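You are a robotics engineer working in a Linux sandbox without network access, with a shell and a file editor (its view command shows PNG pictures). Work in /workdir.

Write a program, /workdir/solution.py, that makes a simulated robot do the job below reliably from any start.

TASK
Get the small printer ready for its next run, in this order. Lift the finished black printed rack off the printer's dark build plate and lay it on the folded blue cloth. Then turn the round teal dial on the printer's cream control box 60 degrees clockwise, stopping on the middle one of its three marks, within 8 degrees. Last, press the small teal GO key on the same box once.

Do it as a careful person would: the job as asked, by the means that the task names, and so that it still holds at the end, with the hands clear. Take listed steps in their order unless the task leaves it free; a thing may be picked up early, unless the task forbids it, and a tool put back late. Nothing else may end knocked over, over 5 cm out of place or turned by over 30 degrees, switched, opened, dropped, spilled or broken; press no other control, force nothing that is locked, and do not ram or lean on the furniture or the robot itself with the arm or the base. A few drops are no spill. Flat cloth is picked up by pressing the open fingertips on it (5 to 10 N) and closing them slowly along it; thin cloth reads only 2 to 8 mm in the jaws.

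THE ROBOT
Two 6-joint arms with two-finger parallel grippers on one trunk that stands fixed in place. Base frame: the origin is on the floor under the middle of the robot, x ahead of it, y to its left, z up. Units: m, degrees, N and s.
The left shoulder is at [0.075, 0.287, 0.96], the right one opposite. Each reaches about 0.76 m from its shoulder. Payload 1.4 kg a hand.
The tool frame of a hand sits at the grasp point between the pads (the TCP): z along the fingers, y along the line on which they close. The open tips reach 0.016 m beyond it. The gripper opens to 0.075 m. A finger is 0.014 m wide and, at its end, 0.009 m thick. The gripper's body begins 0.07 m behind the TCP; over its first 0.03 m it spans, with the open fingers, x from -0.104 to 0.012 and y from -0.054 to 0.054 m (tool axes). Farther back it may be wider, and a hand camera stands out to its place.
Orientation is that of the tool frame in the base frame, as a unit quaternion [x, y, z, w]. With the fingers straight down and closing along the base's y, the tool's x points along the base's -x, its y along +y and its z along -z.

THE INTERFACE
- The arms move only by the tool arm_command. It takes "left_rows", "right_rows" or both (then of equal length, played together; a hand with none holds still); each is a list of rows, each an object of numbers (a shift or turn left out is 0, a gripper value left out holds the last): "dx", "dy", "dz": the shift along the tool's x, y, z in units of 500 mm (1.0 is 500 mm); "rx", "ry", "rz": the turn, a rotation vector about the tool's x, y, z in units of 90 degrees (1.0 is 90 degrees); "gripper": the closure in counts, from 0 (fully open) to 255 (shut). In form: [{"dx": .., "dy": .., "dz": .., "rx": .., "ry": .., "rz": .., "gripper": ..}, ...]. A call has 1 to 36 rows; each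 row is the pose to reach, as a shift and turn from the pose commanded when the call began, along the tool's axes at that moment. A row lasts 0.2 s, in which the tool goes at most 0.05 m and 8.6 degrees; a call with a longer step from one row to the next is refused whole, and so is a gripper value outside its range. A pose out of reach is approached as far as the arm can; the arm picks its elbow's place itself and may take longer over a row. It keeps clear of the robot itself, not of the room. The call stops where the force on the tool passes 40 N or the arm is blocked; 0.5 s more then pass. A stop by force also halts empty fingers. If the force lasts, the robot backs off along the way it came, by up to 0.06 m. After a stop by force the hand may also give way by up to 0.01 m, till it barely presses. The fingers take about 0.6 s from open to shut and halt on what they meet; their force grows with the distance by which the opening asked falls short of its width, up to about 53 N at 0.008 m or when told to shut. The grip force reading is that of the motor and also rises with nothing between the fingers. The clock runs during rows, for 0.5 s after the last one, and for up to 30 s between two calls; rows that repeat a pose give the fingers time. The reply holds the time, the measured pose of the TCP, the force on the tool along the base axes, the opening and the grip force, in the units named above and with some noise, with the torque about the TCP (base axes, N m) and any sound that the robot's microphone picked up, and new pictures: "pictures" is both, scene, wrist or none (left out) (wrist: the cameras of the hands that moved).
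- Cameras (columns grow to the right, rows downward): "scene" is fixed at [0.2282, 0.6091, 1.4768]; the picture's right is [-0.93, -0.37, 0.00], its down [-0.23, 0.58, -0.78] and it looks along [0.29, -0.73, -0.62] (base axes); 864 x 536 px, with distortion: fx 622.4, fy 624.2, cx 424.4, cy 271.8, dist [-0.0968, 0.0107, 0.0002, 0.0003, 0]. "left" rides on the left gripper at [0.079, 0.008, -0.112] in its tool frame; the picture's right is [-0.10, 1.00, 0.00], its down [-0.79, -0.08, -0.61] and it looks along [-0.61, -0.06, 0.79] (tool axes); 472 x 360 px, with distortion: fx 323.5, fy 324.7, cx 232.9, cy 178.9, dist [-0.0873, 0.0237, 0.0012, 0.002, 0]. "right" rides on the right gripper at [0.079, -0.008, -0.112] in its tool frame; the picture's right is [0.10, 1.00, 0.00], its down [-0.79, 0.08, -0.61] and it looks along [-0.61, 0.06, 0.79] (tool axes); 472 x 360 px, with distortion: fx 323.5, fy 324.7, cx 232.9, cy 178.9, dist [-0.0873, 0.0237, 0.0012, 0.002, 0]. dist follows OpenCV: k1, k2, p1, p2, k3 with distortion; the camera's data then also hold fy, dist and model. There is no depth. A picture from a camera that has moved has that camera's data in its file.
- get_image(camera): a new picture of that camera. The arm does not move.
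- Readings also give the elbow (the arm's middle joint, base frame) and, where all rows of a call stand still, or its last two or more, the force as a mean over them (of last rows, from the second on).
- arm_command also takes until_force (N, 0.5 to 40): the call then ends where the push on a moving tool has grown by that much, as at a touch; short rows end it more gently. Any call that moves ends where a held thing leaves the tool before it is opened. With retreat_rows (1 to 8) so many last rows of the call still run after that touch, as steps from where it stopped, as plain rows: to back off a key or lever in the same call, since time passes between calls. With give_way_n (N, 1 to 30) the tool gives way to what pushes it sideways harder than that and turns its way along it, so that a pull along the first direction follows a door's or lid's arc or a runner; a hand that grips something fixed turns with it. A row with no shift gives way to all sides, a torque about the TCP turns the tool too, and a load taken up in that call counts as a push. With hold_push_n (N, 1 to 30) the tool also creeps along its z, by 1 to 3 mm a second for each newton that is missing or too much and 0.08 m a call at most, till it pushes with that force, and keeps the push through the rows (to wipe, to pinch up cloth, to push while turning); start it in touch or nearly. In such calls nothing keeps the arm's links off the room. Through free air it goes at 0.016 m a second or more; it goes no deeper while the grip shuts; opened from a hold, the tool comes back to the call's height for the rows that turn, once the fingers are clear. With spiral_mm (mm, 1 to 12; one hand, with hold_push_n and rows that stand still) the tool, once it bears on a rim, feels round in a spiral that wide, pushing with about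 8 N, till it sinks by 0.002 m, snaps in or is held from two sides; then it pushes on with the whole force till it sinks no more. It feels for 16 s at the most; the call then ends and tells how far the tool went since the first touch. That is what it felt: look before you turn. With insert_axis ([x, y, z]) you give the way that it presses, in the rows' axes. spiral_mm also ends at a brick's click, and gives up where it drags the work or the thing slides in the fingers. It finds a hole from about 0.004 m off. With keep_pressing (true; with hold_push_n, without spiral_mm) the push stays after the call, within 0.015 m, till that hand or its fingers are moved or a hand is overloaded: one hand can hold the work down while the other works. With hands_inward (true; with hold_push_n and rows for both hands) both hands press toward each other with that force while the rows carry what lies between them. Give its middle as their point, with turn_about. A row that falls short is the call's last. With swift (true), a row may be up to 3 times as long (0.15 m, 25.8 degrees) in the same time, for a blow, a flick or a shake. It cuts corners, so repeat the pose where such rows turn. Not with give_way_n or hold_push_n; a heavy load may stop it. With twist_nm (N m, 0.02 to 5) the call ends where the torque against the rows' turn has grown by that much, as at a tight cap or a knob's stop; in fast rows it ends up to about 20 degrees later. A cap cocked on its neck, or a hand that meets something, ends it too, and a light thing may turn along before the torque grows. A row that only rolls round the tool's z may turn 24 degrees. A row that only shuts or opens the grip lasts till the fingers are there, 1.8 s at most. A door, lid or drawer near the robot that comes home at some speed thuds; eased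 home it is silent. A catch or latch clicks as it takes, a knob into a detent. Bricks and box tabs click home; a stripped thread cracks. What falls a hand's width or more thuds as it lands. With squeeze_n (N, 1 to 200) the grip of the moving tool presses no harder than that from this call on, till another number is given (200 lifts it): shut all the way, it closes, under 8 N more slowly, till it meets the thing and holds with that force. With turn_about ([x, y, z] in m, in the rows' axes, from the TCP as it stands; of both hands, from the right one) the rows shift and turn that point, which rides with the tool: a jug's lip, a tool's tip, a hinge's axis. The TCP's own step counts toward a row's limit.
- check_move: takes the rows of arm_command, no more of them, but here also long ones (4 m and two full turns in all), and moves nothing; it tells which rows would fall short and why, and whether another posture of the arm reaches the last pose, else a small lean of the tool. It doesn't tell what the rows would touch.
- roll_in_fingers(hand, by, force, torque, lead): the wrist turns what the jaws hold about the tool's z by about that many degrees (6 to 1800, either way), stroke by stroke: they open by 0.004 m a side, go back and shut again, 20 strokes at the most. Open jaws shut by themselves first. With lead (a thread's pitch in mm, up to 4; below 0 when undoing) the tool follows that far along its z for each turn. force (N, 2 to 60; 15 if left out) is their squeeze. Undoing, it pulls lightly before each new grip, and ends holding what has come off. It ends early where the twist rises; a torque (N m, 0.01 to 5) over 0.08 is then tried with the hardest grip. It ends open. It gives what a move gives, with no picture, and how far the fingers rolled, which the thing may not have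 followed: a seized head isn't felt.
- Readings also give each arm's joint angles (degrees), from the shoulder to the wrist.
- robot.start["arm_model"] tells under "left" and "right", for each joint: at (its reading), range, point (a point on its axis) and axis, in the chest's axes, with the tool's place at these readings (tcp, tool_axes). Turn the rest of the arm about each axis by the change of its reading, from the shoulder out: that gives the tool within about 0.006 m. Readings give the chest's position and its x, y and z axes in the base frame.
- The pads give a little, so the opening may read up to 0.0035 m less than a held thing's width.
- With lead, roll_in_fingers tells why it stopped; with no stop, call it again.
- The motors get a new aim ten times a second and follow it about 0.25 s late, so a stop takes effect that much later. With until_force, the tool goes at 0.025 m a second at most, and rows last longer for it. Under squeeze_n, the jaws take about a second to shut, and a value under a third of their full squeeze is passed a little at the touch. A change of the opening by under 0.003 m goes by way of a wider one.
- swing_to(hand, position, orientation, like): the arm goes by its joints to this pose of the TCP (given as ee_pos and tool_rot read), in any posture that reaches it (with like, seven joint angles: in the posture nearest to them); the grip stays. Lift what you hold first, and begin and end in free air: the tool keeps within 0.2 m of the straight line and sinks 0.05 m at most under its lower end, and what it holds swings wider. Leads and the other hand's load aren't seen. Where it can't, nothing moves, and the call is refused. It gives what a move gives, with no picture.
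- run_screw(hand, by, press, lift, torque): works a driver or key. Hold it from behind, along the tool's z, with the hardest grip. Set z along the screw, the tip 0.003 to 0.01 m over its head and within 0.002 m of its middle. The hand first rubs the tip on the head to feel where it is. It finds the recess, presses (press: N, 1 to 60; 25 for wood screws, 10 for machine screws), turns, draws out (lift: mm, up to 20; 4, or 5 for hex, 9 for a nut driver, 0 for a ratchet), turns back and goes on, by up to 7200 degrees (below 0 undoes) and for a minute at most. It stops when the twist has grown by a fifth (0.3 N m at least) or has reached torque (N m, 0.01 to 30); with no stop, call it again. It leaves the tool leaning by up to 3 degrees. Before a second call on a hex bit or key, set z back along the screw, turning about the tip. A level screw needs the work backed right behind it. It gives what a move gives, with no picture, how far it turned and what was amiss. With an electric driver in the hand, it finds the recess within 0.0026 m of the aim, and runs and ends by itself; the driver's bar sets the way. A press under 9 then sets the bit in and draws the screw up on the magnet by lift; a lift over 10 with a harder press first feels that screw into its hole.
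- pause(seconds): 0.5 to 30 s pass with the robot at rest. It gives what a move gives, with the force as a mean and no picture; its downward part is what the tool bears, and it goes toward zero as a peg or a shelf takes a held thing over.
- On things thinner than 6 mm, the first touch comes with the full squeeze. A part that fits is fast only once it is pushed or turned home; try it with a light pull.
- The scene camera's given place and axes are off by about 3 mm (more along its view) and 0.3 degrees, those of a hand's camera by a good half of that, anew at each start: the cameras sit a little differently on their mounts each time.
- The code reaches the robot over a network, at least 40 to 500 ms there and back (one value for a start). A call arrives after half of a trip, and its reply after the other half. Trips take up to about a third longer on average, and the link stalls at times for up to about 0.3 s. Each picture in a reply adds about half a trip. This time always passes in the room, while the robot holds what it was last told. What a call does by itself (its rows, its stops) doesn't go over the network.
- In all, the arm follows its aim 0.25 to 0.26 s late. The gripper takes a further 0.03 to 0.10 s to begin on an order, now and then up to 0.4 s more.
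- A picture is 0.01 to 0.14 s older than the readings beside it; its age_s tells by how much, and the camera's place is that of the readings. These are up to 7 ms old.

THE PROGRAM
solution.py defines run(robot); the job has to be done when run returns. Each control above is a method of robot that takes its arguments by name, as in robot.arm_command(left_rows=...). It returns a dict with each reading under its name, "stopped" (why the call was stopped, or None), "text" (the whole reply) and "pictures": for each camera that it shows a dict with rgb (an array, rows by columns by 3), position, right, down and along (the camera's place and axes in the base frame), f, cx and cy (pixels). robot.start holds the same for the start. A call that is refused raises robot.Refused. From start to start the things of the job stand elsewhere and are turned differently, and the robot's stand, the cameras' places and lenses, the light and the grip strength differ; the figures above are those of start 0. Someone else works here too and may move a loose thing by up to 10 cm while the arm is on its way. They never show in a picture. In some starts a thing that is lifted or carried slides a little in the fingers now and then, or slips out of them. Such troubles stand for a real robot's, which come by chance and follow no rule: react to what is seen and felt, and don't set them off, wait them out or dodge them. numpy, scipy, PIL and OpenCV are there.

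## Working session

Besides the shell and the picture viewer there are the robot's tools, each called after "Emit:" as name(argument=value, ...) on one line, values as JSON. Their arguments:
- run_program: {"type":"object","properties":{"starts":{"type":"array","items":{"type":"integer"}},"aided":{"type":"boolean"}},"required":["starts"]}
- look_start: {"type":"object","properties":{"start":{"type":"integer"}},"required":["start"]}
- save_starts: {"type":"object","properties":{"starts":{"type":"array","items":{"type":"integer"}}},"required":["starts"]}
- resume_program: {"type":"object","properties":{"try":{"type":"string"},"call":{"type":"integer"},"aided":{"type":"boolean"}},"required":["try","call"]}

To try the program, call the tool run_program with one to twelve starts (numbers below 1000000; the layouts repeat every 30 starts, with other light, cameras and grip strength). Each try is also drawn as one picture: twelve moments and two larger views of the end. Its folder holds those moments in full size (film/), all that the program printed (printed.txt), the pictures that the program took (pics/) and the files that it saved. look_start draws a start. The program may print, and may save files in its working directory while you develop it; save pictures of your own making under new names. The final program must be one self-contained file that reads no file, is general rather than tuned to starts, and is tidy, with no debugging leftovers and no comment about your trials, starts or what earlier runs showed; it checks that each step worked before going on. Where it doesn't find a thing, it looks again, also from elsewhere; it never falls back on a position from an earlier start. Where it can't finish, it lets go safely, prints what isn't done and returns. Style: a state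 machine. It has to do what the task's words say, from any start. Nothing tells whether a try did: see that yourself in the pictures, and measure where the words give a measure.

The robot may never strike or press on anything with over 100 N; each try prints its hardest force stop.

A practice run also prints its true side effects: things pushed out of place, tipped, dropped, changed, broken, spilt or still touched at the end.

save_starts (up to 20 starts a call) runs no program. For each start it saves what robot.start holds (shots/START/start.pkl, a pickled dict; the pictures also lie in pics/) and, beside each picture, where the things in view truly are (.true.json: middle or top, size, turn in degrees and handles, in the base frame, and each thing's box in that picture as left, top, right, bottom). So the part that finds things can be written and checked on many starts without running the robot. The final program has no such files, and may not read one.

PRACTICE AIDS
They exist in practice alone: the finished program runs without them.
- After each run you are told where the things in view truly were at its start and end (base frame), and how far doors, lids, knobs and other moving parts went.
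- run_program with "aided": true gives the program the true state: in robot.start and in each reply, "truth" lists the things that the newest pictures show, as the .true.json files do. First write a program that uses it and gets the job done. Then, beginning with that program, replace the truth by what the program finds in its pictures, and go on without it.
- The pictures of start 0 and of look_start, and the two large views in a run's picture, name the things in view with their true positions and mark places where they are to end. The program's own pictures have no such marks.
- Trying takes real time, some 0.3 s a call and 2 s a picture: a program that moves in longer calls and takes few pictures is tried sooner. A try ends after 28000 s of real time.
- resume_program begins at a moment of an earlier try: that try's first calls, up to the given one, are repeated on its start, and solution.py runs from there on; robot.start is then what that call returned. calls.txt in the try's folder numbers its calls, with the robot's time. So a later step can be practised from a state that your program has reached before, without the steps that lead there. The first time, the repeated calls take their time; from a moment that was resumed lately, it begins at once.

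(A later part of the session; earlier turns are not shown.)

```bash
cd /workdir; cat dev/src/40_vision.py dev/src/45_things.py
```

```text
# ---------------------------------------------------------------- pictures

class View:
    """A picture together with its camera's pose in the printer's frame."""

    def __init__(self, picture, place):
        self.place = place
        self.rgb = np.asarray(picture["rgb"], np.float32)
        self.white = np.percentile(self.rgb[::4, ::4].mean(-1), 95)
        self.focal = np.array([picture["f"], picture.get("fy", picture["f"])])
        self.centre = np.array([picture["cx"], picture["cy"]])
        self.dist = np.asarray(picture.get("dist", np.zeros(5)), float)
        self.free = np.ones(self.rgb.shape[:2], np.float32)     # 0 where the robot hides the room
        self.free[:3], self.free[-3:], self.free[:, :3], self.free[:, -3:] = 0, 0, 0, 0
        self._edges = {}

    def edges(self, blur):
        if blur not in self._edges:
            self._edges[blur] = edge_field(self.rgb, self.free, blur)
        return self._edges[blur]

    def pixels(self, local):
        """Pixels of points given in the camera's frame."""
        flat = local[..., :2] / np.maximum(local[..., 2:], 1e-3)
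        x, y = np.clip(flat[..., 0], -3, 3), np.clip(flat[..., 1], -3, 3)
        k1, k2, p1, p2, k3 = self.dist
        r2 = np.minimum(x * x + y * y, 1.5)
        gain = 1 + r2 * (k1 + r2 * (k2 + r2 * k3))
        bent = np.stack([x * gain + 2 * p1 * x * y + p2 * (r2 + 2 * x * x),
                         y * gain + p1 * (r2 + 2 * y * y) + 2 * p2 * x * y], -1)
        return bent * self.focal + self.centre

    def project(self, points, place=None):
        return self.pixels(apply(inv(self.place if place is None else place), points))

    def ray(self, pixel):
        matrix = np.array([[self.focal[0], 0, self.centre[0]], [0, self.focal[1], self.centre[1]], [0, 0, 1]])
        flat = cv2.undistortPoints(np.array([[pixel]], float), matrix, self.dist).ravel()
        return self.place[:3, :3] @ unit(np.r_[flat, 1])

    def hide_solid(self, local, rim=3):
        """Mask a convex solid given in the camera's frame."""
        hull = cv2.convexHull(np.int32(self.pixels(local)))
        cv2.fillConvexPoly(self.free, hull, 0)
        cv2.polylines(self.free, [hull], True, 0, 2 * rim)

    def hide_balls(self, centres, radii):
        for local, radius in zip(apply(inv(self.place), centres), radii):
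            if local[2] > radius:
                self.hide_solid(local + level(circle(radius, 12), 0))

    def sample(self, image, pixels):
        where = [pixels[..., 1], pixels[..., 0]]
        if image.ndim == 2:
            return map_coordinates(image, where, order=1)
        return np.stack([map_coordinates(image[..., c], where, order=1) for c in range(image.shape[2])], -1)

    def plan(self, surface, bounds, step):
        """A surface seen square on (rows along its x, columns along its y), and where it is well in sight."""
        xs, ys = np.arange(bounds[0], bounds[1], step), np.arange(bounds[2], bounds[3], step)
        points = apply(surface, level(np.transpose(grid(xs, ys)), 0)).reshape(len(xs), len(ys), 3)
        pixels = np.float32(self.project(points))
        rgb, free = (cv2.remap(image, pixels, None, cv2.INTER_LINEAR) for image in (self.rgb, self.free))
        return rgb, (free > 0.99) & (unit(self.place[:3, 3] - points) @ surface[:3, 2] > 0.25)


def tealness(rgb):
    red, green, blue = np.moveaxis(rgb + 5, -1, 0)
    return ((green - red) / (green + red) > 0.14) & (abs(green - blue) / (green + blue) < 0.13) & (green > 35)


def blueness(rgb):
    red, green, blue = np.moveaxis(rgb + 5, -1, 0)
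    return (blue > 1.45 * red) & (blue > 1.28 * green) & (blue > 35)


# ---------------------------------------------------------------- the control panel

def _panel_probes():
    """Spots on the panel that should look cream, dark and teal."""
    cream = [(x, y) for x in (-0.025, 0.040) for y in (-0.056, -0.04, -0.02, 0.0, 0.02, 0.036)]
    cream += [(0.004, -0.048), (-0.008, -0.029), (-0.008, 0.029), (0.004, -0.03), (0.031, -0.05)]
    dark = [(x, y) for x in (0.050, 0.074) for y in (-0.052, -0.032, -0.012, 0.008, 0.028)]
    teal = np.vstack([level(circle(0.009, 6), DIAL_TOP), [GO_KEY + 0.0045 * Y * s for s in (-1, 1)]])
    return [apply(PANEL, spots) for spots in (level(np.array(cream), -0.001), level(np.array(dark), -0.001), teal)]


PANEL_PROBES = _panel_probes()
DIAL_MIDDLE = apply(PANEL, (0, 0, 0.7 * DIAL_TOP))


def panel_likeness(view, places):
    """How much the picture looks like the panel (0 to 1) from each of these camera poses."""
    cream, dark, teal = (view.sample(view.rgb, view.project(spots, places)) for spots in PANEL_PROBES)
    seen = [view.sample(view.free, view.project(spots, places)) for spots in PANEL_PROBES]
    white = np.maximum(np.median(cream[..., 0], -1, keepdims=True), 60)
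    fits = [(cream[..., 0] > 0.72 * white) & (cream[..., 2] < 1.2 * cream[..., 0]),
            dark[..., 0] < 0.68 * white, tealness(teal)]
    return np.prod([((fit * s).sum(-1) + 0.5) / (s.sum(-1) + 1 + 0.2 * (1 - s).sum(-1))
                    for fit, s in zip(fits, seen)], 0) ** 0.5


def teal_spots(view):
    """Rays toward teal blobs, with the distance at which each would be as large as the dial."""
    mask = (tealness(cv2.blur(view.rgb, (2, 2))) & (view.free > 0)).astype(np.uint8)
    _, _, stats, centres = cv2.connectedComponentsWithStats(cv2.morphologyEx(mask, cv2.MORPH_CLOSE, np.ones((5, 5))))
    return [(view.ray(centre - 0.5), view.focal[0] * DIAL_RADIUS / np.sqrt(area / np.pi))
            for centre, area in zip(centres[1:], stats[1:, cv2.CC_STAT_AREA]) if area >= 30]


def search_panel(view):
    """Camera poses from which the picture may show the panel, the likeliest first.

    Only the height and the slope of view.place are relied on, and those loosely.
    """
    found = []
    for ray, size_distance in teal_spots(view):
        distance = (DIAL_MIDDLE[2] - view.place[2, 3]) / min(ray[2], -0.05)
        if 0.5 < size_distance / distance < 2.2:
            scale, yaw = grid(np.array([0.88, 0.94, 1, 1.06, 1.13]), np.arange(0, 360, 4) * DEG)
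            places = shift(DIAL_MIDDLE) @ yawed(yaw) @ pose(view.place[:3, :3], -np.outer(scale * distance, ray))
            likeness = panel_likeness(view, places) - 0.3 * abs(scale - 1)
            found.append((likeness.max(), places[likeness >= likeness.max() - 1e-6]))
    return [places[len(places) // 2] for score, places in sorted(found, key=lambda f: -f[0])[:3] if score > 0.5]


def aim_at_panel(view):
    """Camera poses near view.place that are turned so as to put the dial on a teal blob."""
    wanted = DIAL_MIDDLE - view.place[:3, 3]
    places = []
    for ray, size_distance in teal_spots(view):
        axis = np.cross(ray, unit(wanted))
        if np.linalg.norm(axis) < 14 * DEG and 0.6 < size_distance / np.linalg.norm(wanted) < 2:
            rolls = turn(np.outer(np.arange(-8, 9, 2) * DEG, unit(wanted)))
            options = shift(view.place[:3, 3]) @ rolls @ turn(axis) @ pose(view.place[:3, :3])
            likeness = panel_likeness(view, options)
            best = options[likeness >= likeness.max() - 1e-6]
            places.append((likeness.max(), best[len(best) // 2]))
    return [place for score, place in sorted(places, key=lambda p: -p[0])[:2] if score > 0.4]


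def _outline(view, place, solid):
    """Points on the outline of a convex solid as the camera sees it, with outward normals."""
    corners = view.project(solid, place)
    hull = cv2.convexHull(corners.astype(np.float32), returnPoints=False).ravel()
    trim = 1.5 if len(solid) <= 8 else 0
    points, normals = [], []
    for i, j in zip(hull, np.roll(hull, -1)):
        side = corners[j] - corners[i]
        length = np.hypot(*side)
        if length > 2 * trim + 1:
            normal = np.array([side[1], -side[0]]) / length
            count = int(np.clip((length - 2 * trim) / 3, 1, 30))
            for t in (trim + (np.arange(count) + 0.5) / count * (length - 2 * trim)) / length:
                points.append(solid[i] + t * (solid[j] - solid[i]))
                normals.append(normal * np.sign(normal @ (corners[i] - corners[hull].mean(0))))
    return np.reshape(points, (-1, 3)), np.reshape(normals, (-1, 2))


def _panel_edges(view, place, reach):
    """Outline points of the panel's parts and the dark-to-cream edges found next to them."""
    points, normals = map(np.vstack, zip(*(_outline(view, place, part) for part in PANEL_PARTS)))
    pixels = view.project(points, place)
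    steps = np.arange(-reach - 2, reach + 2.1, 0.5)
    line = pixels[:, None] + normals[:, None] * steps[:, None]
    aside = normals[:, None, ::-1] * (-1, 1)
    profile = sum(view.sample(view.rgb[..., 0], line + k * aside) for k in (-1, 0, 1)) / 3
    rise, rows = profile[:, 4:] - profile[:, :-4], np.arange(len(points))
    peak = rise[:, 2:-2].argmax(1) + 2
    weights = np.maximum(np.stack([rise[rows, peak + k] for k in range(-2, 3)], 1) - rise[rows, peak, None] / 2, 0)
    offsets = steps[peak + 2] + weights @ np.arange(-1, 1.1, 0.5) / (weights.sum(1) + 1e-9)
    found = pixels + normals * offsets[:, None]
    good = (rise[rows, peak] > 0.13 * profile.max(1) + 5) & (view.sample(view.free, found) > 0.99)
    return points[good], normals[good], found[good], len(points)


def fit_panel(view, place):
    """Refine a camera pose on the panel's edges.

    Returns the pose and the information matrix of its error (a small motion in the printer's
    frame about the dial), or None where the picture does not bear the fit out.
    """
    centred, size = shift(DIAL_MIDDLE), view.focal[0] / np.linalg.norm(place[:3, 3] - DIAL_MIDDLE)
    hold = np.array([1 / 0.06] * 3 + [1 / 0.01] * 3 + [3])
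    for reach in np.maximum(np.array([0.007, 0.005, 0.003, 0.0015, 0.001]) * size, 2):
        points, normals, found, wanted = _panel_edges(view, place, reach)
        if len(points) < 25:
            return None

        def misses(v):
            moved = centred @ from_vector(v) @ inv(centred) @ place
            return np.r_[((view.project(points, moved) - found) * normals).sum(1) + v[6], v * hold]

        fit = least_squares(misses, np.zeros(7), loss="cauchy", f_scale=reach / 6, x_scale=1 / hold, max_nfev=25)
        place = centred @ from_vector(fit.x) @ inv(centred) @ place
    close = abs(fit.fun[:-7]) < 0.6
    if close.sum() < max(25, 0.4 * wanted) or close.mean() < 0.7 or panel_likeness(view, place) < 0.6:
        return None
    slopes = np.vstack([fit.jac[:-7][close] / 0.25, np.diag(hold)])
    return place, np.linalg.inv(np.linalg.inv(slopes.T @ slopes)[:6, :6])


def pointer_angle(view):
    """Angle of the dial's white pointer about the panel's z, or None where it is not clearly seen."""
    spots = np.transpose(grid(*[np.linspace(-0.014, 0.014, 113)] * 2))
    spots = spots[np.linalg.norm(spots, axis=1) < 0.014]
    pixels = view.project(apply(PANEL, level(spots, POINTER_TOP)))
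    red = view.sample(view.rgb[..., 0], pixels)
    glow = red - np.median(red)
    if view.sample(view.free, pixels).min() < 0.99 or glow.max() < 0.4 * np.median(red):
        return None
    weights, spots = np.maximum(glow - 0.4 * glow.max(), 0), spots @ (1, 1j)
    middle = np.average(spots, weights=weights)
    skew = wrap(np.angle(weights @ (spots - middle) ** 2) / 2 - np.angle(middle), np.pi)
    clear = abs(skew) < 5 * DEG and abs(middle) > 0.007 and abs(np.angle(middle)) < 70 * DEG
    return np.angle(middle) + skew / 2 if clear else None


def display_text(view):
    """The display's lettering as a pattern that can be compared with another, or None where it is hidden."""
    rgb, shown = view.plan(PANEL, (0.050, 0.074, -0.054, 0.030), 0.0005)
    letters = cv2.GaussianBlur(rgb[..., 1], (0, 0), 1.5) - cv2.GaussianBlur(rgb[..., 1], (0, 0), 5)
    return unit(letters.ravel()) if shown.all() and letters.std() > 4 else None


# ---------------------------------------------------------------- the rack and the cloth

def edge_field(rgb, free, blur):
    """Edges of brightness and colour as (cos, sin) of twice their normal's angle, whatever their contrast."""
    logs = np.log(rgb + 10)
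    field = 0
    for channel in (logs.mean(-1), 2 * (logs[..., 2] - logs[..., 0])):
        down, right = np.gradient(cv2.GaussianBlur(channel, (0, 0), blur) * blur)
        field = field + (right + 1j * down) ** 2
    field = field / np.sqrt((abs(field) + 1e-9) * (cv2.GaussianBlur(abs(field), (0, 0), 2.5 * blur) + 0.02 ** 2))
    inside = cv2.erode(np.float32(free > 0.99), np.ones((5, 5)))
    return np.float32(np.dstack([field.real, field.imag]) * inside[..., None])


def _along(starts, ends, spacing=0.003):
    """Points spread over straight edges, each with its stretch of the edge as a vector."""
    points, stretches = [], []
    for start, end in zip(starts, ends):
        count = int(np.ceil(np.linalg.norm(end - start) / spacing))
        points += [start + (end - start) * (k + 0.5) / count for k in range(count)]
        stretches += [(end - start) / count] * count
    return np.array(points), np.array(stretches)


_TOPS = np.vstack(RACK_FACES), np.vstack([np.roll(face, -1, 0) for face in RACK_FACES])
_FEET = [corners * (1, 1, 0) for corners in _TOPS]
RACK_TOP_EDGES = _along(*_TOPS, 0.001)
RACK_EDGES = _along(np.vstack([_TOPS[0], _FEET[0], _FEET[0]]), np.vstack([_TOPS[1], _FEET[1], _TOPS[0]]))
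RACK_SPOTS = np.vstack([level(np.transpose(grid(np.linspace(-0.072, 0.062, 9), (-0.022, -0.012, -0.002))), 0.0155)]
                       + [tooth.mean(0) for tooth in RACK_FACES[1:]])
RACK_SKIN = prism(np.transpose(grid(np.linspace(-0.083, 0.083, 15), np.linspace(-0.031, 0.031, 4))), 0.001, 0.018)
RACK_CORE = np.vstack([prism(np.transpose(grid(np.linspace(-0.079, 0.067, 8), (-0.028, 0.003))), 0.003, 0.013),
                       prism(np.transpose(grid(np.linspace(-0.072, 0.064, 5), [0.025])), 0.003, 0.016)])


def _hidden_by_rack(points, eye):
    """Which of these points the rack hides from the eye (all in the rack's frame)."""
    hidden = np.zeros(len(points), bool)
    for face in RACK_FACES:
        normals = np.vstack([unit(np.cross(np.roll(face, -1, 0) - face, Z)), Z, -Z])
        limits = np.r_[(normals[:-2] * face).sum(1), face[0, 2], 0] - 0.0003
        rate = (eye - points) @ normals.T + 1e-12
        crossing = (limits - points @ normals.T) / rate
        hidden |= np.where(rate < 0, crossing, 0).max(1).clip(0) < np.where(rate > 0, crossing, 1).min(1)
    return hidden


def _hidden_by_box(points, eye):
    """Which of these points the control box hides from the eye."""
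    sight_lines = points[:, None] + unit(eye - points)[:, None] * np.arange(0.01, 0.1, 0.012)[:, None]
    return box_gaps(sight_lines, [CONTROL_BOX]).min(1) < -0.002


def apart(rack, other):
    """How far the rack's corners lie from where they are in another pose."""
    return np.linalg.norm(apply(rack, RACK_BOX) - apply(other, RACK_BOX), axis=1).max()


def lies_level(rack):
    return abs(rack[2, 2]) > np.cos(0.1 * DEG)


def distinct(racks, most=4):
    """The first few of these poses that differ from one another."""
    kept = []
    for rack in racks:
        if len(kept) < most and all(apart(rack, other) > 0.015 for other in kept):
            kept.append(rack)
    return kept


def rack_match(view, rack, moves, blur):
    """How well the picture's edges bear out the rack after each of some small moves, and the share in sight."""
    eye = view.place[:3, 3]
    shown = ~_hidden_by_rack(RACK_EDGES[0], apply(inv(rack), eye)) & ~_hidden_by_box(apply(rack, RACK_EDGES[0]), eye)
    points, stretches = RACK_EDGES[0][shown], RACK_EDGES[1][shown]
    pixels = view.project(apply(rack, points))
    runs = (view.project(apply(rack, points + stretches)) - pixels) @ (1, 1j)
    normals = -runs ** 2 / (abs(runs) + 1e-9) / (abs(runs).sum() + 1e-9)
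    field = view.sample(view.edges(blur), view.project(apply(rack @ moves, points)))
    return field[..., 0] @ normals.real + field[..., 1] @ normals.imag, view.sample(view.free, pixels) @ abs(normals)


def rack_brightness(view, rack):
    """Brightness of the place where the rack would be, as a share of the picture's white."""
    pixels = view.project(apply(rack, RACK_SPOTS))
    greys = view.sample(view.rgb, pixels).mean(-1)[view.sample(view.free, pixels) > 0.99]
    return np.percentile(greys, 75) / view.white if len(greys) > 5 else 1


def _nudge_rack(views, rack, size, count, random):
    """The best of some random moves of about that size, and its fit; a level rack stays on its surface."""
    freedom = np.array([0, 0, 12, 1, 1, 0] if lies_level(rack) else [20, 12, 12, 1, 1, 1])
    moves = from_vector(np.vstack([np.zeros(6), random.normal(size=(count, 6)) * freedom * size]))
    scales = [view.focal[0] / np.linalg.norm(view.place[:3, 3] - rack[:3, 3]) for view in views]
    fits, shares = zip(*(rack_match(view, rack, moves, max(1, round(0.5 * size * scale)))
                         for view, scale in zip(views, scales)))
    return rack @ moves[sum(fits).argmax()], sum(fits).max() / max(sum(shares), 0.6)


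def refine_rack(views, rack):
    """Move a rack to fit the pictures; returns its pose and how well it fits (0 to 1)."""
    random = np.random.default_rng(0)
    for size in np.geomspace(0.004, 0.0004, 6 if lies_level(rack) else 20):
        rack, fit = _nudge_rack(views, rack, size, 120, random)
    return rack, fit * np.clip(1.7 - 2 * min(rack_brightness(view, rack) for view in views), 0.5, 1)


def search_rack(views, surface, bounds, step=0.002):
    """Poses in which the rack may lie on a level surface, the likeliest first."""
    margin = 0.092
    area = np.add(bounds, (-margin, margin, -margin, margin))
    field = sum(edge_field(*view.plan(surface @ shift(0.017 * Z), area, step / 2), 2.0)[::2, ::2] for view in views)
    size = round(margin / step)
    found = []
    for rack in yawed(np.arange(0, 360, 3) * DEG):
        cells = np.int32(np.round(apply(rack, RACK_TOP_EDGES[0]) / step)) + size
        doubled = (unit(RACK_TOP_EDGES[1] @ rack[:2, :3].T) @ (1j, 1)) ** 2
        pattern = np.zeros((2 * size + 1, 2 * size + 1, 2), np.float32)
        np.add.at(pattern, (cells[:, 0], cells[:, 1]), -np.c_[doubled.real, doubled.imag])
        _, score, _, (column, row) = cv2.minMaxLoc(cv2.matchTemplate(field, pattern, cv2.TM_CCORR))
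        found.append((score, surface @ shift((bounds[0] + row * step, bounds[2] + column * step, 0)) @ rack))
    return distinct([rack for _, rack in sorted(found, key=lambda f: -f[0])])


def _resting_poses(held, supports, random, count=20000, step=0.003):
    """Poses, near one in which the rack was held, in which it has tipped until it rests on these boxes."""
    corner = held[:3, 3] * (1, 1, 0) + (-0.18, -0.18, DESK_Z - 0.03)
    cells = corner + step * np.stack(np.indices((120, 120, 45)), -1)
    relief = np.where(box_gaps(cells, supports) < 0.001, cells[..., 2], 0).max(-1)
    middles = held[:3, 3] + random.uniform(-0.07, 0.07, (count, 3))
    axes = yawed(yaw_of(held) + random.normal(0, 20 * DEG, count)) @ turn(random.normal(0, 15 * DEG, (count, 1)) * X)
    centring = shift(-RACK_HEIGHT / 2 * Z)
    for tipping in np.geomspace(15, 1, 20) * DEG:
        points = apply(shift(middles) @ axes @ centring, RACK_SKIN)
        rows, columns = np.int32((points - corner)[..., :2] / step + 0.5).clip(0, len(relief) - 1).transpose(2, 0, 1)
        depths = relief[rows, columns] - points[..., 2]
        axes = turn(tipping * np.cross(Z, unit(middles - points[np.arange(count), depths.argmax(1)]))) @ axes
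        middles[:, 2] += depths.max(1)
    return (shift(middles) @ axes @ centring)[middles[:, 2] > DESK_Z]


def search_fallen_rack(views, held, supports):
    """Poses in which a fallen rack may rest: dark in all pictures, and with the edges in the right places."""
    random = np.random.default_rng(0)
    racks = _resting_poses(held, supports, random)
    racks = racks[apply(racks, RACK_CORE)[..., 1].max(1) > PLATE[3] + 0.02]     # on the plate, all is dark
    racks, light = np.vstack([racks, racks @ UPTURN]), 0
    for view in views:
        shade = np.clip(4 * view.rgb.max(-1) / view.white - 1.4, 0, 1) - 0.15
        light = light + view.sample(shade * view.free, view.project(apply(racks, RACK_CORE))).mean(-1)
    fits = [_nudge_rack(views, rack, 0.003, 40, random) for rack in racks[np.argsort(light)[:200]]]
    return distinct([rack for rack, _ in sorted(fits, key=lambda fit: -fit[1])])


def cloth_evidence(views):
    """Seen from above over CLOTH_AREA: 1 where a picture shows blue, a little below 0 where all show something else."""
    blue = shown = False
    for view in views:
        rgb, seen = view.plan(shift((CLOTH_Z - 0.006) * Z), CLOTH_AREA, CLOTH_STEP)
        blue, shown = blue | (blueness(rgb) & seen), shown | seen
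    return np.float32(np.where(blue, 1, -0.2 * shown))


def cloth_match(evidence, cloth):
    """The mean evidence within a pose of the cloth: about the share of it that shows as blue."""
    spots = apply(cloth, level(np.transpose(grid(*[np.linspace(-0.49, 0.49, 50) * CLOTH_SIDE] * 2)), 0))
    return map_coordinates(evidence, (spots[:, :2] - CLOTH_AREA[::2]).T / CLOTH_STEP, order=1).mean()


def search_cloth(evidence):
    """The likeliest pose of the cloth."""
    size = round(0.75 * CLOTH_SIDE / CLOTH_STEP)
    offsets = level(np.transpose(grid(*[np.arange(-size, size + 1) * CLOTH_STEP] * 2)), 0)
    found = []
    for yaw in np.arange(0, 90, 3) * DEG:
        square = np.float32(abs(apply(yawed(-yaw), offsets)).max(1) < CLOTH_SIDE / 2).reshape(2 * size + 1, -1)
        scores = cv2.filter2D(evidence, -1, square / square.sum(), borderType=cv2.BORDER_CONSTANT)
        cell = np.array(np.unravel_index(scores.argmax(), scores.shape))
        found.append((scores.max(), shift(np.r_[CLOTH_AREA[::2] + cell * CLOTH_STEP, CLOTH_Z]) @ yawed(yaw)))
    return max(found, key=lambda f: f[0])[1]
```

```bash
cd /workdir; cat dev/src/50_survey.py dev/src/60_arm.py
```

```text
# ---------------------------------------------------------------- calibration

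def picture_pose(picture):
    axes = np.transpose([picture["right"], picture["down"], picture["along"]])
    return pose(Rotation.from_matrix(axes).as_matrix(), picture["position"])


def tool_pose(reply, hand):
    return pose(Rotation.from_quat(reply[hand + "_tool_rot"]).as_matrix(), reply[hand + "_ee_pos"])


class Survey:
    """Where the printer stands and how the cameras and arms differ from their readings.

    One least-squares fit explains all pictures of the panel. Its unknowns: the printer's pose, the
    scene camera's mount and, for each arm, joint offsets, its root's mount and its camera's mount.
    """
    PRINTER, SCENE = slice(0, 6), slice(6, 12)
    ARM = {"left": 12, "right": 30}
    ARM_SPREAD = np.r_[np.array([1, 1, 1.5, 2.5, 2, 2.5]) * DEG, np.array([0.6, 0.6, 0.05]) * DEG, [0.007] * 3,
                       [0.2 * DEG] * 3, [0.0015] * 3]
    SPREAD = np.r_[1e-4, 1e-4, 1, 0.3, 0.3, 0.01, [0.3 * DEG] * 3, 0.003, 0.003, 0.005, ARM_SPREAD, ARM_SPREAD]
    UNEXPLAINED = np.diag(np.r_[[0.12 * DEG] * 3, [0.0005] * 3] ** 2)

    def __init__(self, start):
        chest = pose(np.transpose(start["chest axes"]), start["chest position"])
        self.read_root, self.read_mount = {}, {}
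        for hand in HANDS:
            axis, shoulder = start["arm_model"][hand]["point"][:2]
            self.read_root[hand] = shift(apply(chest, (axis[0], axis[1], shoulder[2])))
            self.read_mount[hand] = inv(tool_pose(start, hand)) @ picture_pose(start["pictures"][hand])
        self.rough = pose()             # the printer in the base frame, before the fit
        self.values = np.zeros(len(self.SPREAD))
        self.sightings = []

    def base(self, values=None):
        """The base frame, seen from the printer's."""
        return inv(self.rough @ from_vector((self.values if values is None else values)[..., self.PRINTER]))

    def arm(self, hand, values=None):
        """An arm's root in the printer's frame, its joint offsets and its camera in the tool frame."""
        own = (self.values if values is None else values)[..., self.ARM[hand]:self.ARM[hand] + 18]
        root = self.base(values) @ self.read_root[hand] @ from_vector(own[..., 6:12])
        return root, own[..., :6], self.read_mount[hand] @ from_vector(own[..., 12:])

    def tool(self, hand, reading, values=None):
        """True tool pose in the printer's frame, from the pose that the motors read."""
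        root, offsets, _ = self.arm(hand, values)
        local = inv(self.read_root[hand]) @ reading
        q = inverse(local)
        return root @ forward(q + offsets) @ inv(forward(q)) @ local

    def camera(self, name, reading, values=None):
        """True camera pose in the printer's frame, from the pose given with its picture."""
        if name == "scene":
            mount = from_vector((self.values if values is None else values)[..., self.SCENE])
            return self.base(values) @ reading @ mount
        return self.tool(name, reading @ inv(self.read_mount[name]), values) @ self.arm(name, values)[2]

    def add(self, name, reading, place, information):
        """Take in one sighting of the panel and fit everything anew."""
        if not self.sightings:
            whole = reading @ inv(place)
            dial = apply(whole, DIAL_MIDDLE)
            self.rough = shift((dial[0], dial[1], 0)) @ yawed(yaw_of(whole))
        weight = np.linalg.cholesky(np.linalg.inv(np.linalg.inv(information) + self.UNEXPLAINED))
        self.sightings.append((name, reading, place, weight))
        nudges = np.vstack([np.zeros(len(self.SPREAD)), np.diag(self.SPREAD) * 1e-4])
        for _ in range(4):
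            rows = [(self.values + nudges) / self.SPREAD]
            for sighting in self.sightings:
                miss = self._miss(self.values + nudges, *sighting)
                rows.append(miss / np.sqrt(1 + miss[0] @ miss[0] / 30))
            rows = np.hstack(rows)
            slopes = (rows[1:] - rows[0]).T / 1e-4
            self.values = self.values - np.linalg.lstsq(slopes, rows[0], rcond=None)[0] * self.SPREAD

    def _miss(self, values, name, reading, place, weight):
        centred = shift(DIAL_MIDDLE)
        return to_vector(inv(centred) @ self.camera(name, reading, values) @ inv(place) @ centred) @ weight

    def count(self, name):
        return sum(sighting[0] == name for sighting in self.sightings)


# ---------------------------------------------------------------- moving

class Arm:
    """One arm: where it is, where it has room, and its motions. Poses are true ones, in the printer's frame."""
    ROW_SHIFT, ROW_TURN = 0.04, 7 * DEG
    MOST_TRIM = np.r_[[4 * DEG] * 3, 0.018, 0.018, 0.022]
    CLOSE = np.r_[[1.2 * DEG] * 3, 0.0012, 0.0012, 0.003]
    BEARING = 0.014         # an order this far below the tool is more than the joints' friction explains

    def __init__(self, cell, hand):
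        self.cell, self.hand = cell, hand
        self.order = tool_pose(cell.reply, hand)    # the commanded pose, as the motors would read it
        self.trim = np.zeros(6)                     # what the order adds to the aim, as the soft joints lag
        self.load = None                            # the held rack, in the tool's frame

    # Where it is.

    def joints(self, reply=None):
        reading = tool_pose(reply or self.cell.reply, self.hand)
        return inverse(inv(self.cell.survey.read_root[self.hand]) @ reading) + self.cell.survey.arm(self.hand)[1]

    def tool(self):
        return self.cell.survey.tool(self.hand, tool_pose(self.cell.reply, self.hand))

    def opening(self, reply=None):
        return (reply or self.cell.reply)[self.hand + "_opening"]

    def balls(self, reply=None):
        return arm_balls(self.cell.survey.arm(self.hand)[0], self.joints(reply), self.opening(reply))

    # Where it has room.

    def solve(self, tools):
        """Joint values for these tool poses, and how far each is from the joints' limits."""
        root, offsets, _ = self.cell.survey.arm(self.hand)
        q = inverse(inv(root) @ tools)
        return q, np.where(q[..., 2] > 0, joint_room(q - offsets), -1)

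    def place_of(self, q):
        return self.cell.survey.arm(self.hand)[0] @ forward(q)

    def clearance(self, q, opening=None, touching=False):
        """Distance of the arm and its load from the room and from the other arm.

        At a touch, the rack and the other arm do not count, and the fingertips only where they would sink in.
        """
        opening = self.opening() if opening is None else opening
        centres, radii = arm_balls(self.cell.survey.arm(self.hand)[0], q, opening)
        if touching:
            gaps = box_gaps(centres, self.cell.obstacles(rack=False)) - radii
            return np.where(gaps[..., :FINGERTIP_BALLS].min(-1) > -0.0025, gaps[..., FINGERTIP_BALLS:].min(-1), -1)
        if self.load is not None:
            centres = np.concatenate([centres, apply(self.place_of(q) @ self.load, RACK_BALLS)], -2)
            radii = np.r_[radii, np.full(len(RACK_BALLS), RACK_HEIGHT / 2)]
        gaps = box_gaps(centres, self.cell.obstacles())
        for centre, radius in zip(*self.cell.partner(self).balls()):
            gaps = np.minimum(gaps, np.linalg.norm(centres - centre, axis=-1) - radius - 0.02)
        return (gaps - radii).min(-1)

    def _route(self, start, goal, vias, joints_of, room):
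        """Joint values along a free way of up to three straight legs, or None.

        The legs are straight in some coordinates that joints_of turns into joint values. Close to its
        ends, the way needs no more room than there is at them.
        """
        ends = joints_of(np.array([start, goal]))
        end_gaps = self.clearance(ends)

        def passable(starts, stops):
            q = joints_of(np.linspace(starts, stops, 25, axis=-2))
            wanted = (end_gaps - 0.003 + 0.05 * np.linalg.norm(q[..., None, :] - ends, axis=-1)).min(-1)
            inside = joint_room(q) > min(joint_room(ends).min(), 5 * DEG) - DEG
            return (inside & (self.clearance(q) >= np.minimum(wanted, room))).all(-1)

        def way(*corners):
            return joints_of(np.vstack([np.linspace(a, b, 60) for a, b in zip(corners, corners[1:])]))

        if passable(start, goal):
            return way(start, goal)
        vias = vias[joint_room(joints_of(vias)) > 6 * DEG]
        vias = vias[self.clearance(joints_of(vias)) > room]
        vias = vias[np.argsort(np.linalg.norm(joints_of(vias)[:, None] - ends, axis=-1).sum(1))]
        firsts, lasts = [], []
        for batch in np.array_split(vias, len(vias) // 20 + 1) if len(vias) else []:
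            out, back = passable(start, batch), passable(batch, goal)
            if (out & back).any():
                return way(start, batch[out & back][0], goal)
            firsts, lasts = firsts + list(batch[out]), lasts + list(batch[back])
        for first in firsts[:10] if lasts else []:
            free = passable(first, np.array(lasts[:20]))
            if free.any():
                return way(start, first, lasts[free.argmax()], goal)
        return None

    def route(self, goal, room):
        """A free way to these joint values, or None."""
        start, random = self.joints(), np.random.default_rng(0)
        vias = start + (goal - start) * random.random((600, 1))
        vias = vias + random.normal(size=(600, 6)) * random.uniform(5, 45, (600, 1)) * DEG
        return self._route(start, goal, vias, lambda q: q, room)

    def level_route(self, target, room, passage=None):
        """A free way to a tool pose on which the load stays level and over the desk, or None.

        With a passage, it keeps behind the control box.
        """
        here, random = self.tool() @ self.load, np.random.default_rng(0)
        heading = yawed(yaw_of(here))
        start, goal = to_vector(np.array([here, target @ self.load]) @ inv(heading))
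        if passage is None:
            vias = start + (goal - start) * random.random((300, 1))
            vias = (vias + random.normal(size=(300, 6)) * (0, 0, 0.3, 0.04, 0.04, 0.03)) * (0, 0, 1, 1, 1, 1)
        else:
            vias = to_vector(passage @ inv(heading)).reshape(-1, 6)

        def joints_of(v):
            q = self.solve(from_vector(v) @ heading @ inv(self.load))[0]
            if passage is not None:
                (front, right), (_, left) = passage[:, 0, :2, 3]
                q[(v[..., 3] < front - 0.002) & (v[..., 4] > right + 1e-6) & (v[..., 4] < left - 1e-6)] = np.nan
            return q

        return self._route(start, goal, vias[vias[:, 3] > DESK_EDGE_X + 0.07], joints_of, room)

    # Its motions.

    def _order_for(self, tools):
        root, offsets, _ = self.cell.survey.arm(self.hand)
        local = inv(root) @ tools
        q = inverse(local)
        return self.cell.survey.read_root[self.hand] @ forward(q - offsets) @ inv(forward(q)) @ local

    def _trimmed(self, orders):
        return pose(turn(self.trim[:3])[:3, :3] @ orders[..., :3, :3], orders[..., :3, 3] + self.trim[3:])

    def send(self, orders, grip=None):
        """One call through these commanded poses; a stop raises Trouble."""
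        steps = to_vector(inv(self.order) @ orders) / np.repeat([90 * DEG, 0.5], 3)
        rows = [dict(zip(("rx", "ry", "rz", "dx", "dy", "dz"), map(float, step))) for step in steps]
        if grip is not None:
            rows = [dict(row, gripper=grip) for row in rows]
        reply = self.cell.take(self.cell.robot.arm_command(**{self.hand + "_rows": rows}))
        self.order = orders[-1]
        if reply["stopped"]:
            self.order, self.trim = tool_pose(reply, self.hand), np.zeros(6)
            raise Trouble(f"the {self.hand} arm was stopped: {reply['stopped']}")

    def follow(self, tools, pace=1.0):
        """Pass through closely spaced tool poses, starting and stopping softly."""
        orders = self._trimmed(self._order_for(tools))
        lead = to_vector(inv(orders[0]) @ self.order)
        orders = orders @ from_vector(np.linspace(1, 0, len(orders))[:, None] * lead)
        steps = to_vector(inv(orders[:-1]) @ orders[1:])
        cost = np.maximum(np.linalg.norm(steps[:, :3], axis=1) / self.ROW_TURN,
                          np.linalg.norm(steps[:, 3:], axis=1) / self.ROW_SHIFT)
        spent = np.r_[0, np.cumsum(cost + 1e-9)] / pace
        speeds = np.ones(int(spent[-1]) + 3)
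        speeds[[1, -2]], speeds[[0, -1]] = 0.7, 0.3
        marks = np.interp(np.cumsum(speeds) / speeds.sum() * spent[-1], spent, np.arange(len(orders)))
        index = np.minimum(marks.astype(int), len(steps) - 1)
        rows = orders[index] @ from_vector(steps[index] * (marks - index)[:, None])
        for part in np.array_split(rows, len(rows) // 25 + 1):
            self.send(part)

    def travel(self, goal, room=0.035):
        """Go to these joint values by a free way; a load is carried slowly."""
        for wanted in (room, room / 2):
            way = self.route(goal, wanted)
            if way is not None:
                self.trim = np.zeros(6)
                return self.follow(self.place_of(way), 1.0 if self.load is None else 0.5)
        raise Trouble(f"the {self.hand} arm has no free way")

    def carry(self, target):
        """Bring the load to a tool pose: level and behind the control box, as far as that can be done."""
        for passage in PASSAGES + [None]:
            way = self.level_route(target, 0.025 if passage is None else 0.007, passage)
            if way is not None:
                self.trim = np.zeros(6)
                return self.follow(self.place_of(way), 0.5)
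        self.travel(self.solve(target)[0], 0.025)

    def glide(self, target, pace):
        """Go straight to a tool pose."""
        self.follow(between(self.tool(), target, np.linspace(0, 1, 30)), pace)

    def miss(self, target):
        """The turn and the shift, along the base's axes, that still lead to a tool pose."""
        wanted, reading = self._order_for(target), tool_pose(self.cell.reply, self.hand)
        return np.r_[to_vector(wanted @ inv(reading))[:3], wanted[:3, 3] - reading[:3, 3]]

    def bearing(self):
        """How far the order lies below the tool: a measure of how hard it bears on something."""
        return tool_pose(self.cell.reply, self.hand)[2, 3] - self.order[2, 3]

    def settle(self, target):
        """In free air: add to the order until the tool is at the target."""
        for _ in range(6):
            miss = self.miss(target)
            if (abs(miss) < self.CLOSE).all():
                break
            self.trim = np.clip(self.trim + miss, -self.MOST_TRIM, self.MOST_TRIM)
            self.send(between(self.order, self._trimmed(self._order_for(target)), np.array([0.5, 1])))

    def line_up(self, target):
        self.glide(target, pace=0.3)
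        self.settle(target)

    def land(self, target):
        """Sink to the target or onto what is in the way, bearing on it lightly. Returns the height that is left."""
        self.glide(above(target, 0.003), pace=0.2)
        for _ in range(5):
            height, bearing = -self.miss(target)[5], self.bearing()
            if height < 0.001 or bearing > self.BEARING:
                break
            step = min(height + 0.002, self.BEARING + 0.003 - bearing)
            self.trim[5] -= step
            self.send(above(self.order, -step * np.array([0.5, 1])))
        return -self.miss(target)[5]

    def relax(self):
        """Stop bearing on what is held or touched, so that the hand does not spring when it lets go."""
        self.trim = np.zeros(6)
        self.send(between(self.order, tool_pose(self.cell.reply, self.hand), np.array([0.5, 1])))

    def grip(self, opening):
        self.send(np.array([self.order] * 2), round(255 * (1 - opening / FULL_OPENING)))


class Cell:
    """The robot, its newest readings and what is known of the room."""

    def __init__(self, robot):
        self.robot, self.reply = robot, robot.start
        self.survey = Survey(robot.start)
        self.arms = {hand: Arm(self, hand) for hand in HANDS}
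        self.rack = self.cloth = None       # their poses, while they are known to lie somewhere
        self.clicks = 0                     # heard so far

    def take(self, reply):
        self.reply = reply
        self.clicks += str(reply.get("heard")).count("click")
        return reply

    def wait(self):
        self.take(self.robot.pause(seconds=0.5))

    def partner(self, arm):
        return next(other for other in self.arms.values() if other is not arm)

    def obstacles(self, rack=True):
        base = self.survey.base()
        boxes = [(base, low, high) for low, high in TRUNK] + (FURNITURE if self.survey.sightings else UNSEEN_ROOM)
        if self.cloth is not None:
            boxes.append(cloth_box(self.cloth))
        if rack and self.rack is not None:
            boxes.append((self.rack, RACK_BOX.min(0), RACK_BOX.max(0)))
        return boxes

    def shoot(self, *cameras):
        """New pictures with the arms at rest, each as (camera, picture, readings)."""
        self.wait()
        return [(name, self.robot.get_image(camera=name)["pictures"][name], self.reply) for name in cameras]

    def view(self, shot):
        name, picture, reply = shot
        view = View(picture, self.survey.camera(name, picture_pose(picture)))
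        for hand, arm in self.arms.items():
            if hand == name:
                for solid in hand_solids(arm.opening(reply)):
                    view.hide_solid(apply(inv(self.survey.arm(hand)[2]), solid))
            else:
                centres, radii = arm.balls(reply)
                view.hide_balls(centres, radii + 0.008)
        return view

    def sight_panel(self, shot):
        """Take the panel in a picture into the survey. Returns the view, placed by the panel, or None."""
        view = self.view(shot)
        for place in aim_at_panel(view) + [view.place] if self.survey.sightings else search_panel(view):
            fit = fit_panel(view, place)
            if fit:
                self.survey.add(shot[0], picture_pose(shot[1]), *fit)
                view.place = fit[0]
                return view
        return None

    def viewpoints(self, arm, target, near, far, lowest, room):
        """Joint values at which the hand's camera has a clear look at the target, and the camera's bearings from it."""
        random, count = np.random.default_rng(len(self.survey.sightings)), 6000
        down = np.arcsin(random.uniform(np.sin(lowest), 1, count))
        axes = yawed(random.uniform(0, 2 * np.pi, count)) @ turn(np.outer(down + np.pi / 2, Y))
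        eyes = target - axes[:, :3, 2] * random.uniform(near, far, (count, 1))
        cameras = shift(eyes) @ axes @ yawed(random.uniform(0, 2 * np.pi, count)) @ turn(-14 * DEG * X)
        q, joints_room = arm.solve(cameras @ inv(self.survey.arm(arm.hand)[2]))
        q, eyes = q[joints_room > 7 * DEG], eyes[joints_room > 7 * DEG]
        sight_lines = eyes[:, None] + (target - eyes[:, None]) * np.linspace(0, 0.8, 9)[:, None]
        hidden = box_gaps(sight_lines, FURNITURE).min(1, initial=1) < 0.015 if self.survey.sightings else False
        good = (arm.clearance(q) > room) & ~np.asarray(hidden)
        return q[good], unit(eyes[good] - target)
```

```bash
cd /workdir; cat dev/src/70_plans.py; cat dev/rec.py dev/inj.py
```

```text
# ---------------------------------------------------------------- choosing how to take hold

HOVER = 0.05            # every touch is made in a straight line from this far above
DIAL_OPENING = 0.050
NO_PLAN = -np.inf       # the score of what cannot be done


def leaning(heading, pitch, spot):
    """Tool poses that lean about the closing line, the fingertips on z = 0 and a spot of the tool over the origin."""
    tools = turn(np.outer(np.pi / 2 + pitch, Y))
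    ahead = (tools[:, 0, :3] * spot).sum(1)
    height = TIP_REACH * np.sin(pitch) + TIP_HALF_WIDTH * abs(np.cos(pitch))
    return yawed(heading) @ shift(np.c_[-ahead, 0 * ahead, height]) @ tools


def backed_off(tools, distance):
    """Tool poses raised as steeply as can be done without a shift along the closing line."""
    line = tools[..., :3, 1]
    return shift(distance * unit(Z - line * line[..., 2:])) @ tools


def ease(arm, touches, opening, approach=HOVER):
    """How well an arm gets to these touches and to where it approaches them from: 1 is at ease, 0 just barely."""
    q, room = arm.solve(np.stack([touches, backed_off(touches, approach)]))
    score = np.minimum(room.min(0) / (12 * DEG), 1)
    gaps = arm.clearance(q[:, score > 0], opening, touching=True)
    score[score > 0] = np.minimum(score[score > 0], (gaps.min(0, initial=1) - 0.004) / 0.014)
    return score


def rated(easiness, merit):
    """A plan's score: its ease and its other merits, or NO_PLAN where the arm does not get there."""
    return np.where(easiness > 0, easiness + merit, NO_PLAN)


def plan_laying(arm, grips, cloth):
    """For each grip (the tool in the rack's frame): the score of the best way to lay the rack, and its pose then."""
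    yaw, back = grid(np.arange(0, 360, 7.5) * DEG, (0, -0.015, 0.015))
    racks = cloth @ yawed(yaw) @ shift(np.outer(back, X))
    centred, diagonal = -20 * abs(back), 0.05 * abs(np.sin(2 * yaw))
    score = rated(ease(arm, racks @ grips[:, None], RACK_WIDTH), centred + diagonal)
    return score.max(1), racks[score.argmax(1)]


def passes_box(arm, grips):
    """For each grip: whether the rack can be carried past behind the control box."""
    return ease(arm, PASSAGES[0] @ grips[:, None, None], RACK_WIDTH, 0).max(2).min(1) > 0.65


def upright(rack):
    """The hand takes a rack that lies on its back as it would take an upright one in its place."""
    return rack if rack[2, 2] > 0 else rack @ UPTURN


def rack_grips(skews, lifts):
    """Grips across the rack's width (the tool in the rack's frame), each with a merit.

    The arms reach the rack only with the hand leaning along it. A skewed grip takes it by one end
    and lets the closing fingers turn it straight; a lifted one stays above its underside.
    """
    backs, pitches = np.arange(0, 0.081, 0.008), np.arange(0, 111, 3) * DEG
    side, skew, lift, back, pitch = grid((0, np.pi), skews, lifts, backs, pitches)
    spots = yawed(side) @ shift(np.outer(lift, Z) - np.outer(back, X)) @ yawed(skew)
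    ahead, across, _ = np.moveaxis(apply(inv(spots), RACK_TOP_EDGES[0][::3]), -1, 0)
    tip = TIP_REACH * np.cos(pitch) + TIP_HALF_WIDTH * np.sin(pitch)
    heel = tip - 2 * TIP_HALF_WIDTH * np.sin(pitch) - (RACK_HEIGHT - lift) / np.tan(np.clip(pitch, DEG, 45 * DEG))

    def span(margin):
        inside = (ahead < tip[:, None] + margin) & (ahead > heel[:, None] - margin)
        return np.where(inside, across, 1).min(1), np.where(inside, across, -1).max(1)

    (low, high), (sure_low, sure_high) = span(0.004), span(-0.008)
    fits = (high - low < FULL_OPENING - 0.006) & (sure_high - sure_low > RACK_WIDTH - 0.007)
    fits &= (pitch > 16 * DEG) | (back > 0.03)      # or else the rack's end meets the palm
    grips = spots @ shift(np.outer((low + high) / 2, Y)) @ leaning(0 * side, pitch, np.zeros(3))
    awkwardness = 0.3 * (back / 0.06) ** 2 + 60 * np.maximum(high - low - RACK_WIDTH, 0) + abs(skew) + 40 * lift
    return grips[fits], (0.1 * np.sin(pitch) - awkwardness)[fits]


def straightened(grip):
    """A grip as it is once the fingers have turned the rack straight and centred it."""
    skew = wrap(np.arctan2(-grip[0, 1], grip[1, 1]), np.pi)
    return pose(yawed(-skew)[:3, :3] @ grip[:3, :3], grip[:3, 3] * (1, 0, 1))


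def plan_pick(arm, rack, cloth):
    """The best grip on the lying rack that also lets it be laid on the cloth, as (score, grip).

    Plain grips are tried first, and awkward ones only until a good one is found.
    """
    best = NO_PLAN, None
    skews = np.arange(-24, 25, 4) * DEG
    for grips, merit in (rack_grips(*kinds) for kinds in (([0], [0]), (skews, [0]), (skews, (0.004, 0.008)))):
        score = ease(arm, rack @ grips, FULL_OPENING)
        tried = [k for k in np.argsort(-(score + merit)) if score[k] > 0][:150]
        if tried:
            held = np.array([straightened(grip) for grip in grips[tried]])
            laying = plan_laying(arm, held, cloth)[0]
            total = np.minimum(score[tried], laying - 0.05) + merit[tried] + 0.4 * passes_box(arm, held)
            best = max(best, (total.max(), grips[tried][total.argmax()]), key=lambda plan: plan[0])
        if best[0] > 0.7:
            break
    return best


def on_dial(tools, angle):
    """Tool poses turned about the dial's axis."""
    return PANEL @ yawed(angle) @ inv(PANEL) @ tools


def plan_dial(arm, stroke):
    """The best grip on the dial for turning it by that angle, as (score, tool pose)."""
    heading, pitch = grid(np.arange(0, 360, 6) * DEG, np.arange(35, 116, 5) * DEG)
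    grips = PANEL @ shift(0.003 * Z) @ leaning(heading, pitch, 0.011 * Z)       # clear of the raised marks
    easiness = ease(arm, on_dial(grips, np.linspace(0, stroke, 4)[:, None]), DIAL_OPENING).min(0)
    steep, off_keys = np.sin(pitch), 0.1 * abs(np.sin(heading + stroke / 2))
    score = rated(easiness, steep + off_keys)
    return score.max(), grips[score.argmax()]


def plan_key(arm):
    """The best pose of the shut fingers on the GO key, as (score, tool pose); leaning fingers skid."""
    heading, pitch = grid(np.arange(0, 360, 6) * DEG, np.arange(35, 116, 5) * DEG)
    lowest_edge = np.outer(np.clip(np.cos(pitch) / 0.25, -1, 1), TIP_HALF_WIDTH * X) + TIP_REACH * Z
    touches = PANEL @ shift(GO_KEY) @ leaning(heading, pitch, lowest_edge)
    steep, along_key = 6 * np.sin(pitch), 0.1 * abs(np.sin(heading))
    score = rated(ease(arm, touches, 0), steep + along_key)
    return score.max(), touches[score.argmax()]




# ---- dev recorder
import pickle as _pickle, time as _time, traceback as _tb
_run = run
class _Rec:
    def __init__(s, robot):
        s.robot = robot; s.start = robot.start; s.Refused = robot.Refused; s.log = [("start", {}, robot.start)]
    def __getattr__(s, name):
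        def call(**kw):
            r = getattr(s.robot, name)(**kw)
            s.log.append((name, kw, r))
            return r
        return call
NOTES = []
def note(tag, **kw):
    NOTES.append((tag, len(_REC.log), kw))
def run(robot):
    global _REC
    _REC = _Rec(robot)
    try:
        _run(_REC)
    except Exception:
        _tb.print_exc()
        print(_tb.format_exc())
    finally:
        _pickle.dump((_REC.log, NOTES), open("log.pkl", "wb"))


# ---- dev: let go of the rack once on the way, to practise the recovery
_DROPS = [-0.085, -0.07, -0.05, -0.025, 0.0, 0.025, 0.04, 0.055, 0.07, 0.085, 0.14, 0.115]
_follow = Arm.follow
_S = dict(done=False)
def _follow2(self, tools, pace=1.0):
    if self.load is not None and not _S['done']:
        ys = (tools @ self.load)[:, 1, 3]
        if ys.max() > _S['y'] and ys[0] < _S['y']:
            _S['done'] = True
            _follow(self, tools[:np.argmax(ys > _S['y'])], pace)
            note('inject', y=_S['y'], rack=self.tool() @ self.load)
            print('inject', _S['y'], np.round((self.tool() @ self.load)[:3, 3] * 1000), round(yaw_of(self.tool() @ self.load) / DEG))
            self.grip(0.070)
            self.cell.wait()
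            self.grip(0)
            raise Trouble("injected drop")
    _follow(self, tools, pace)
Arm.follow = _follow2
def run(robot):
    seed = int(abs(robot.start['right_ee_pos'][0]) * 1e4 + abs(robot.start['left_ee_pos'][1]) * 1e4)
    _S['done'] = False
    _S['y'] = _DROPS[seed % len(_DROPS)]
    Job(robot).run()
```

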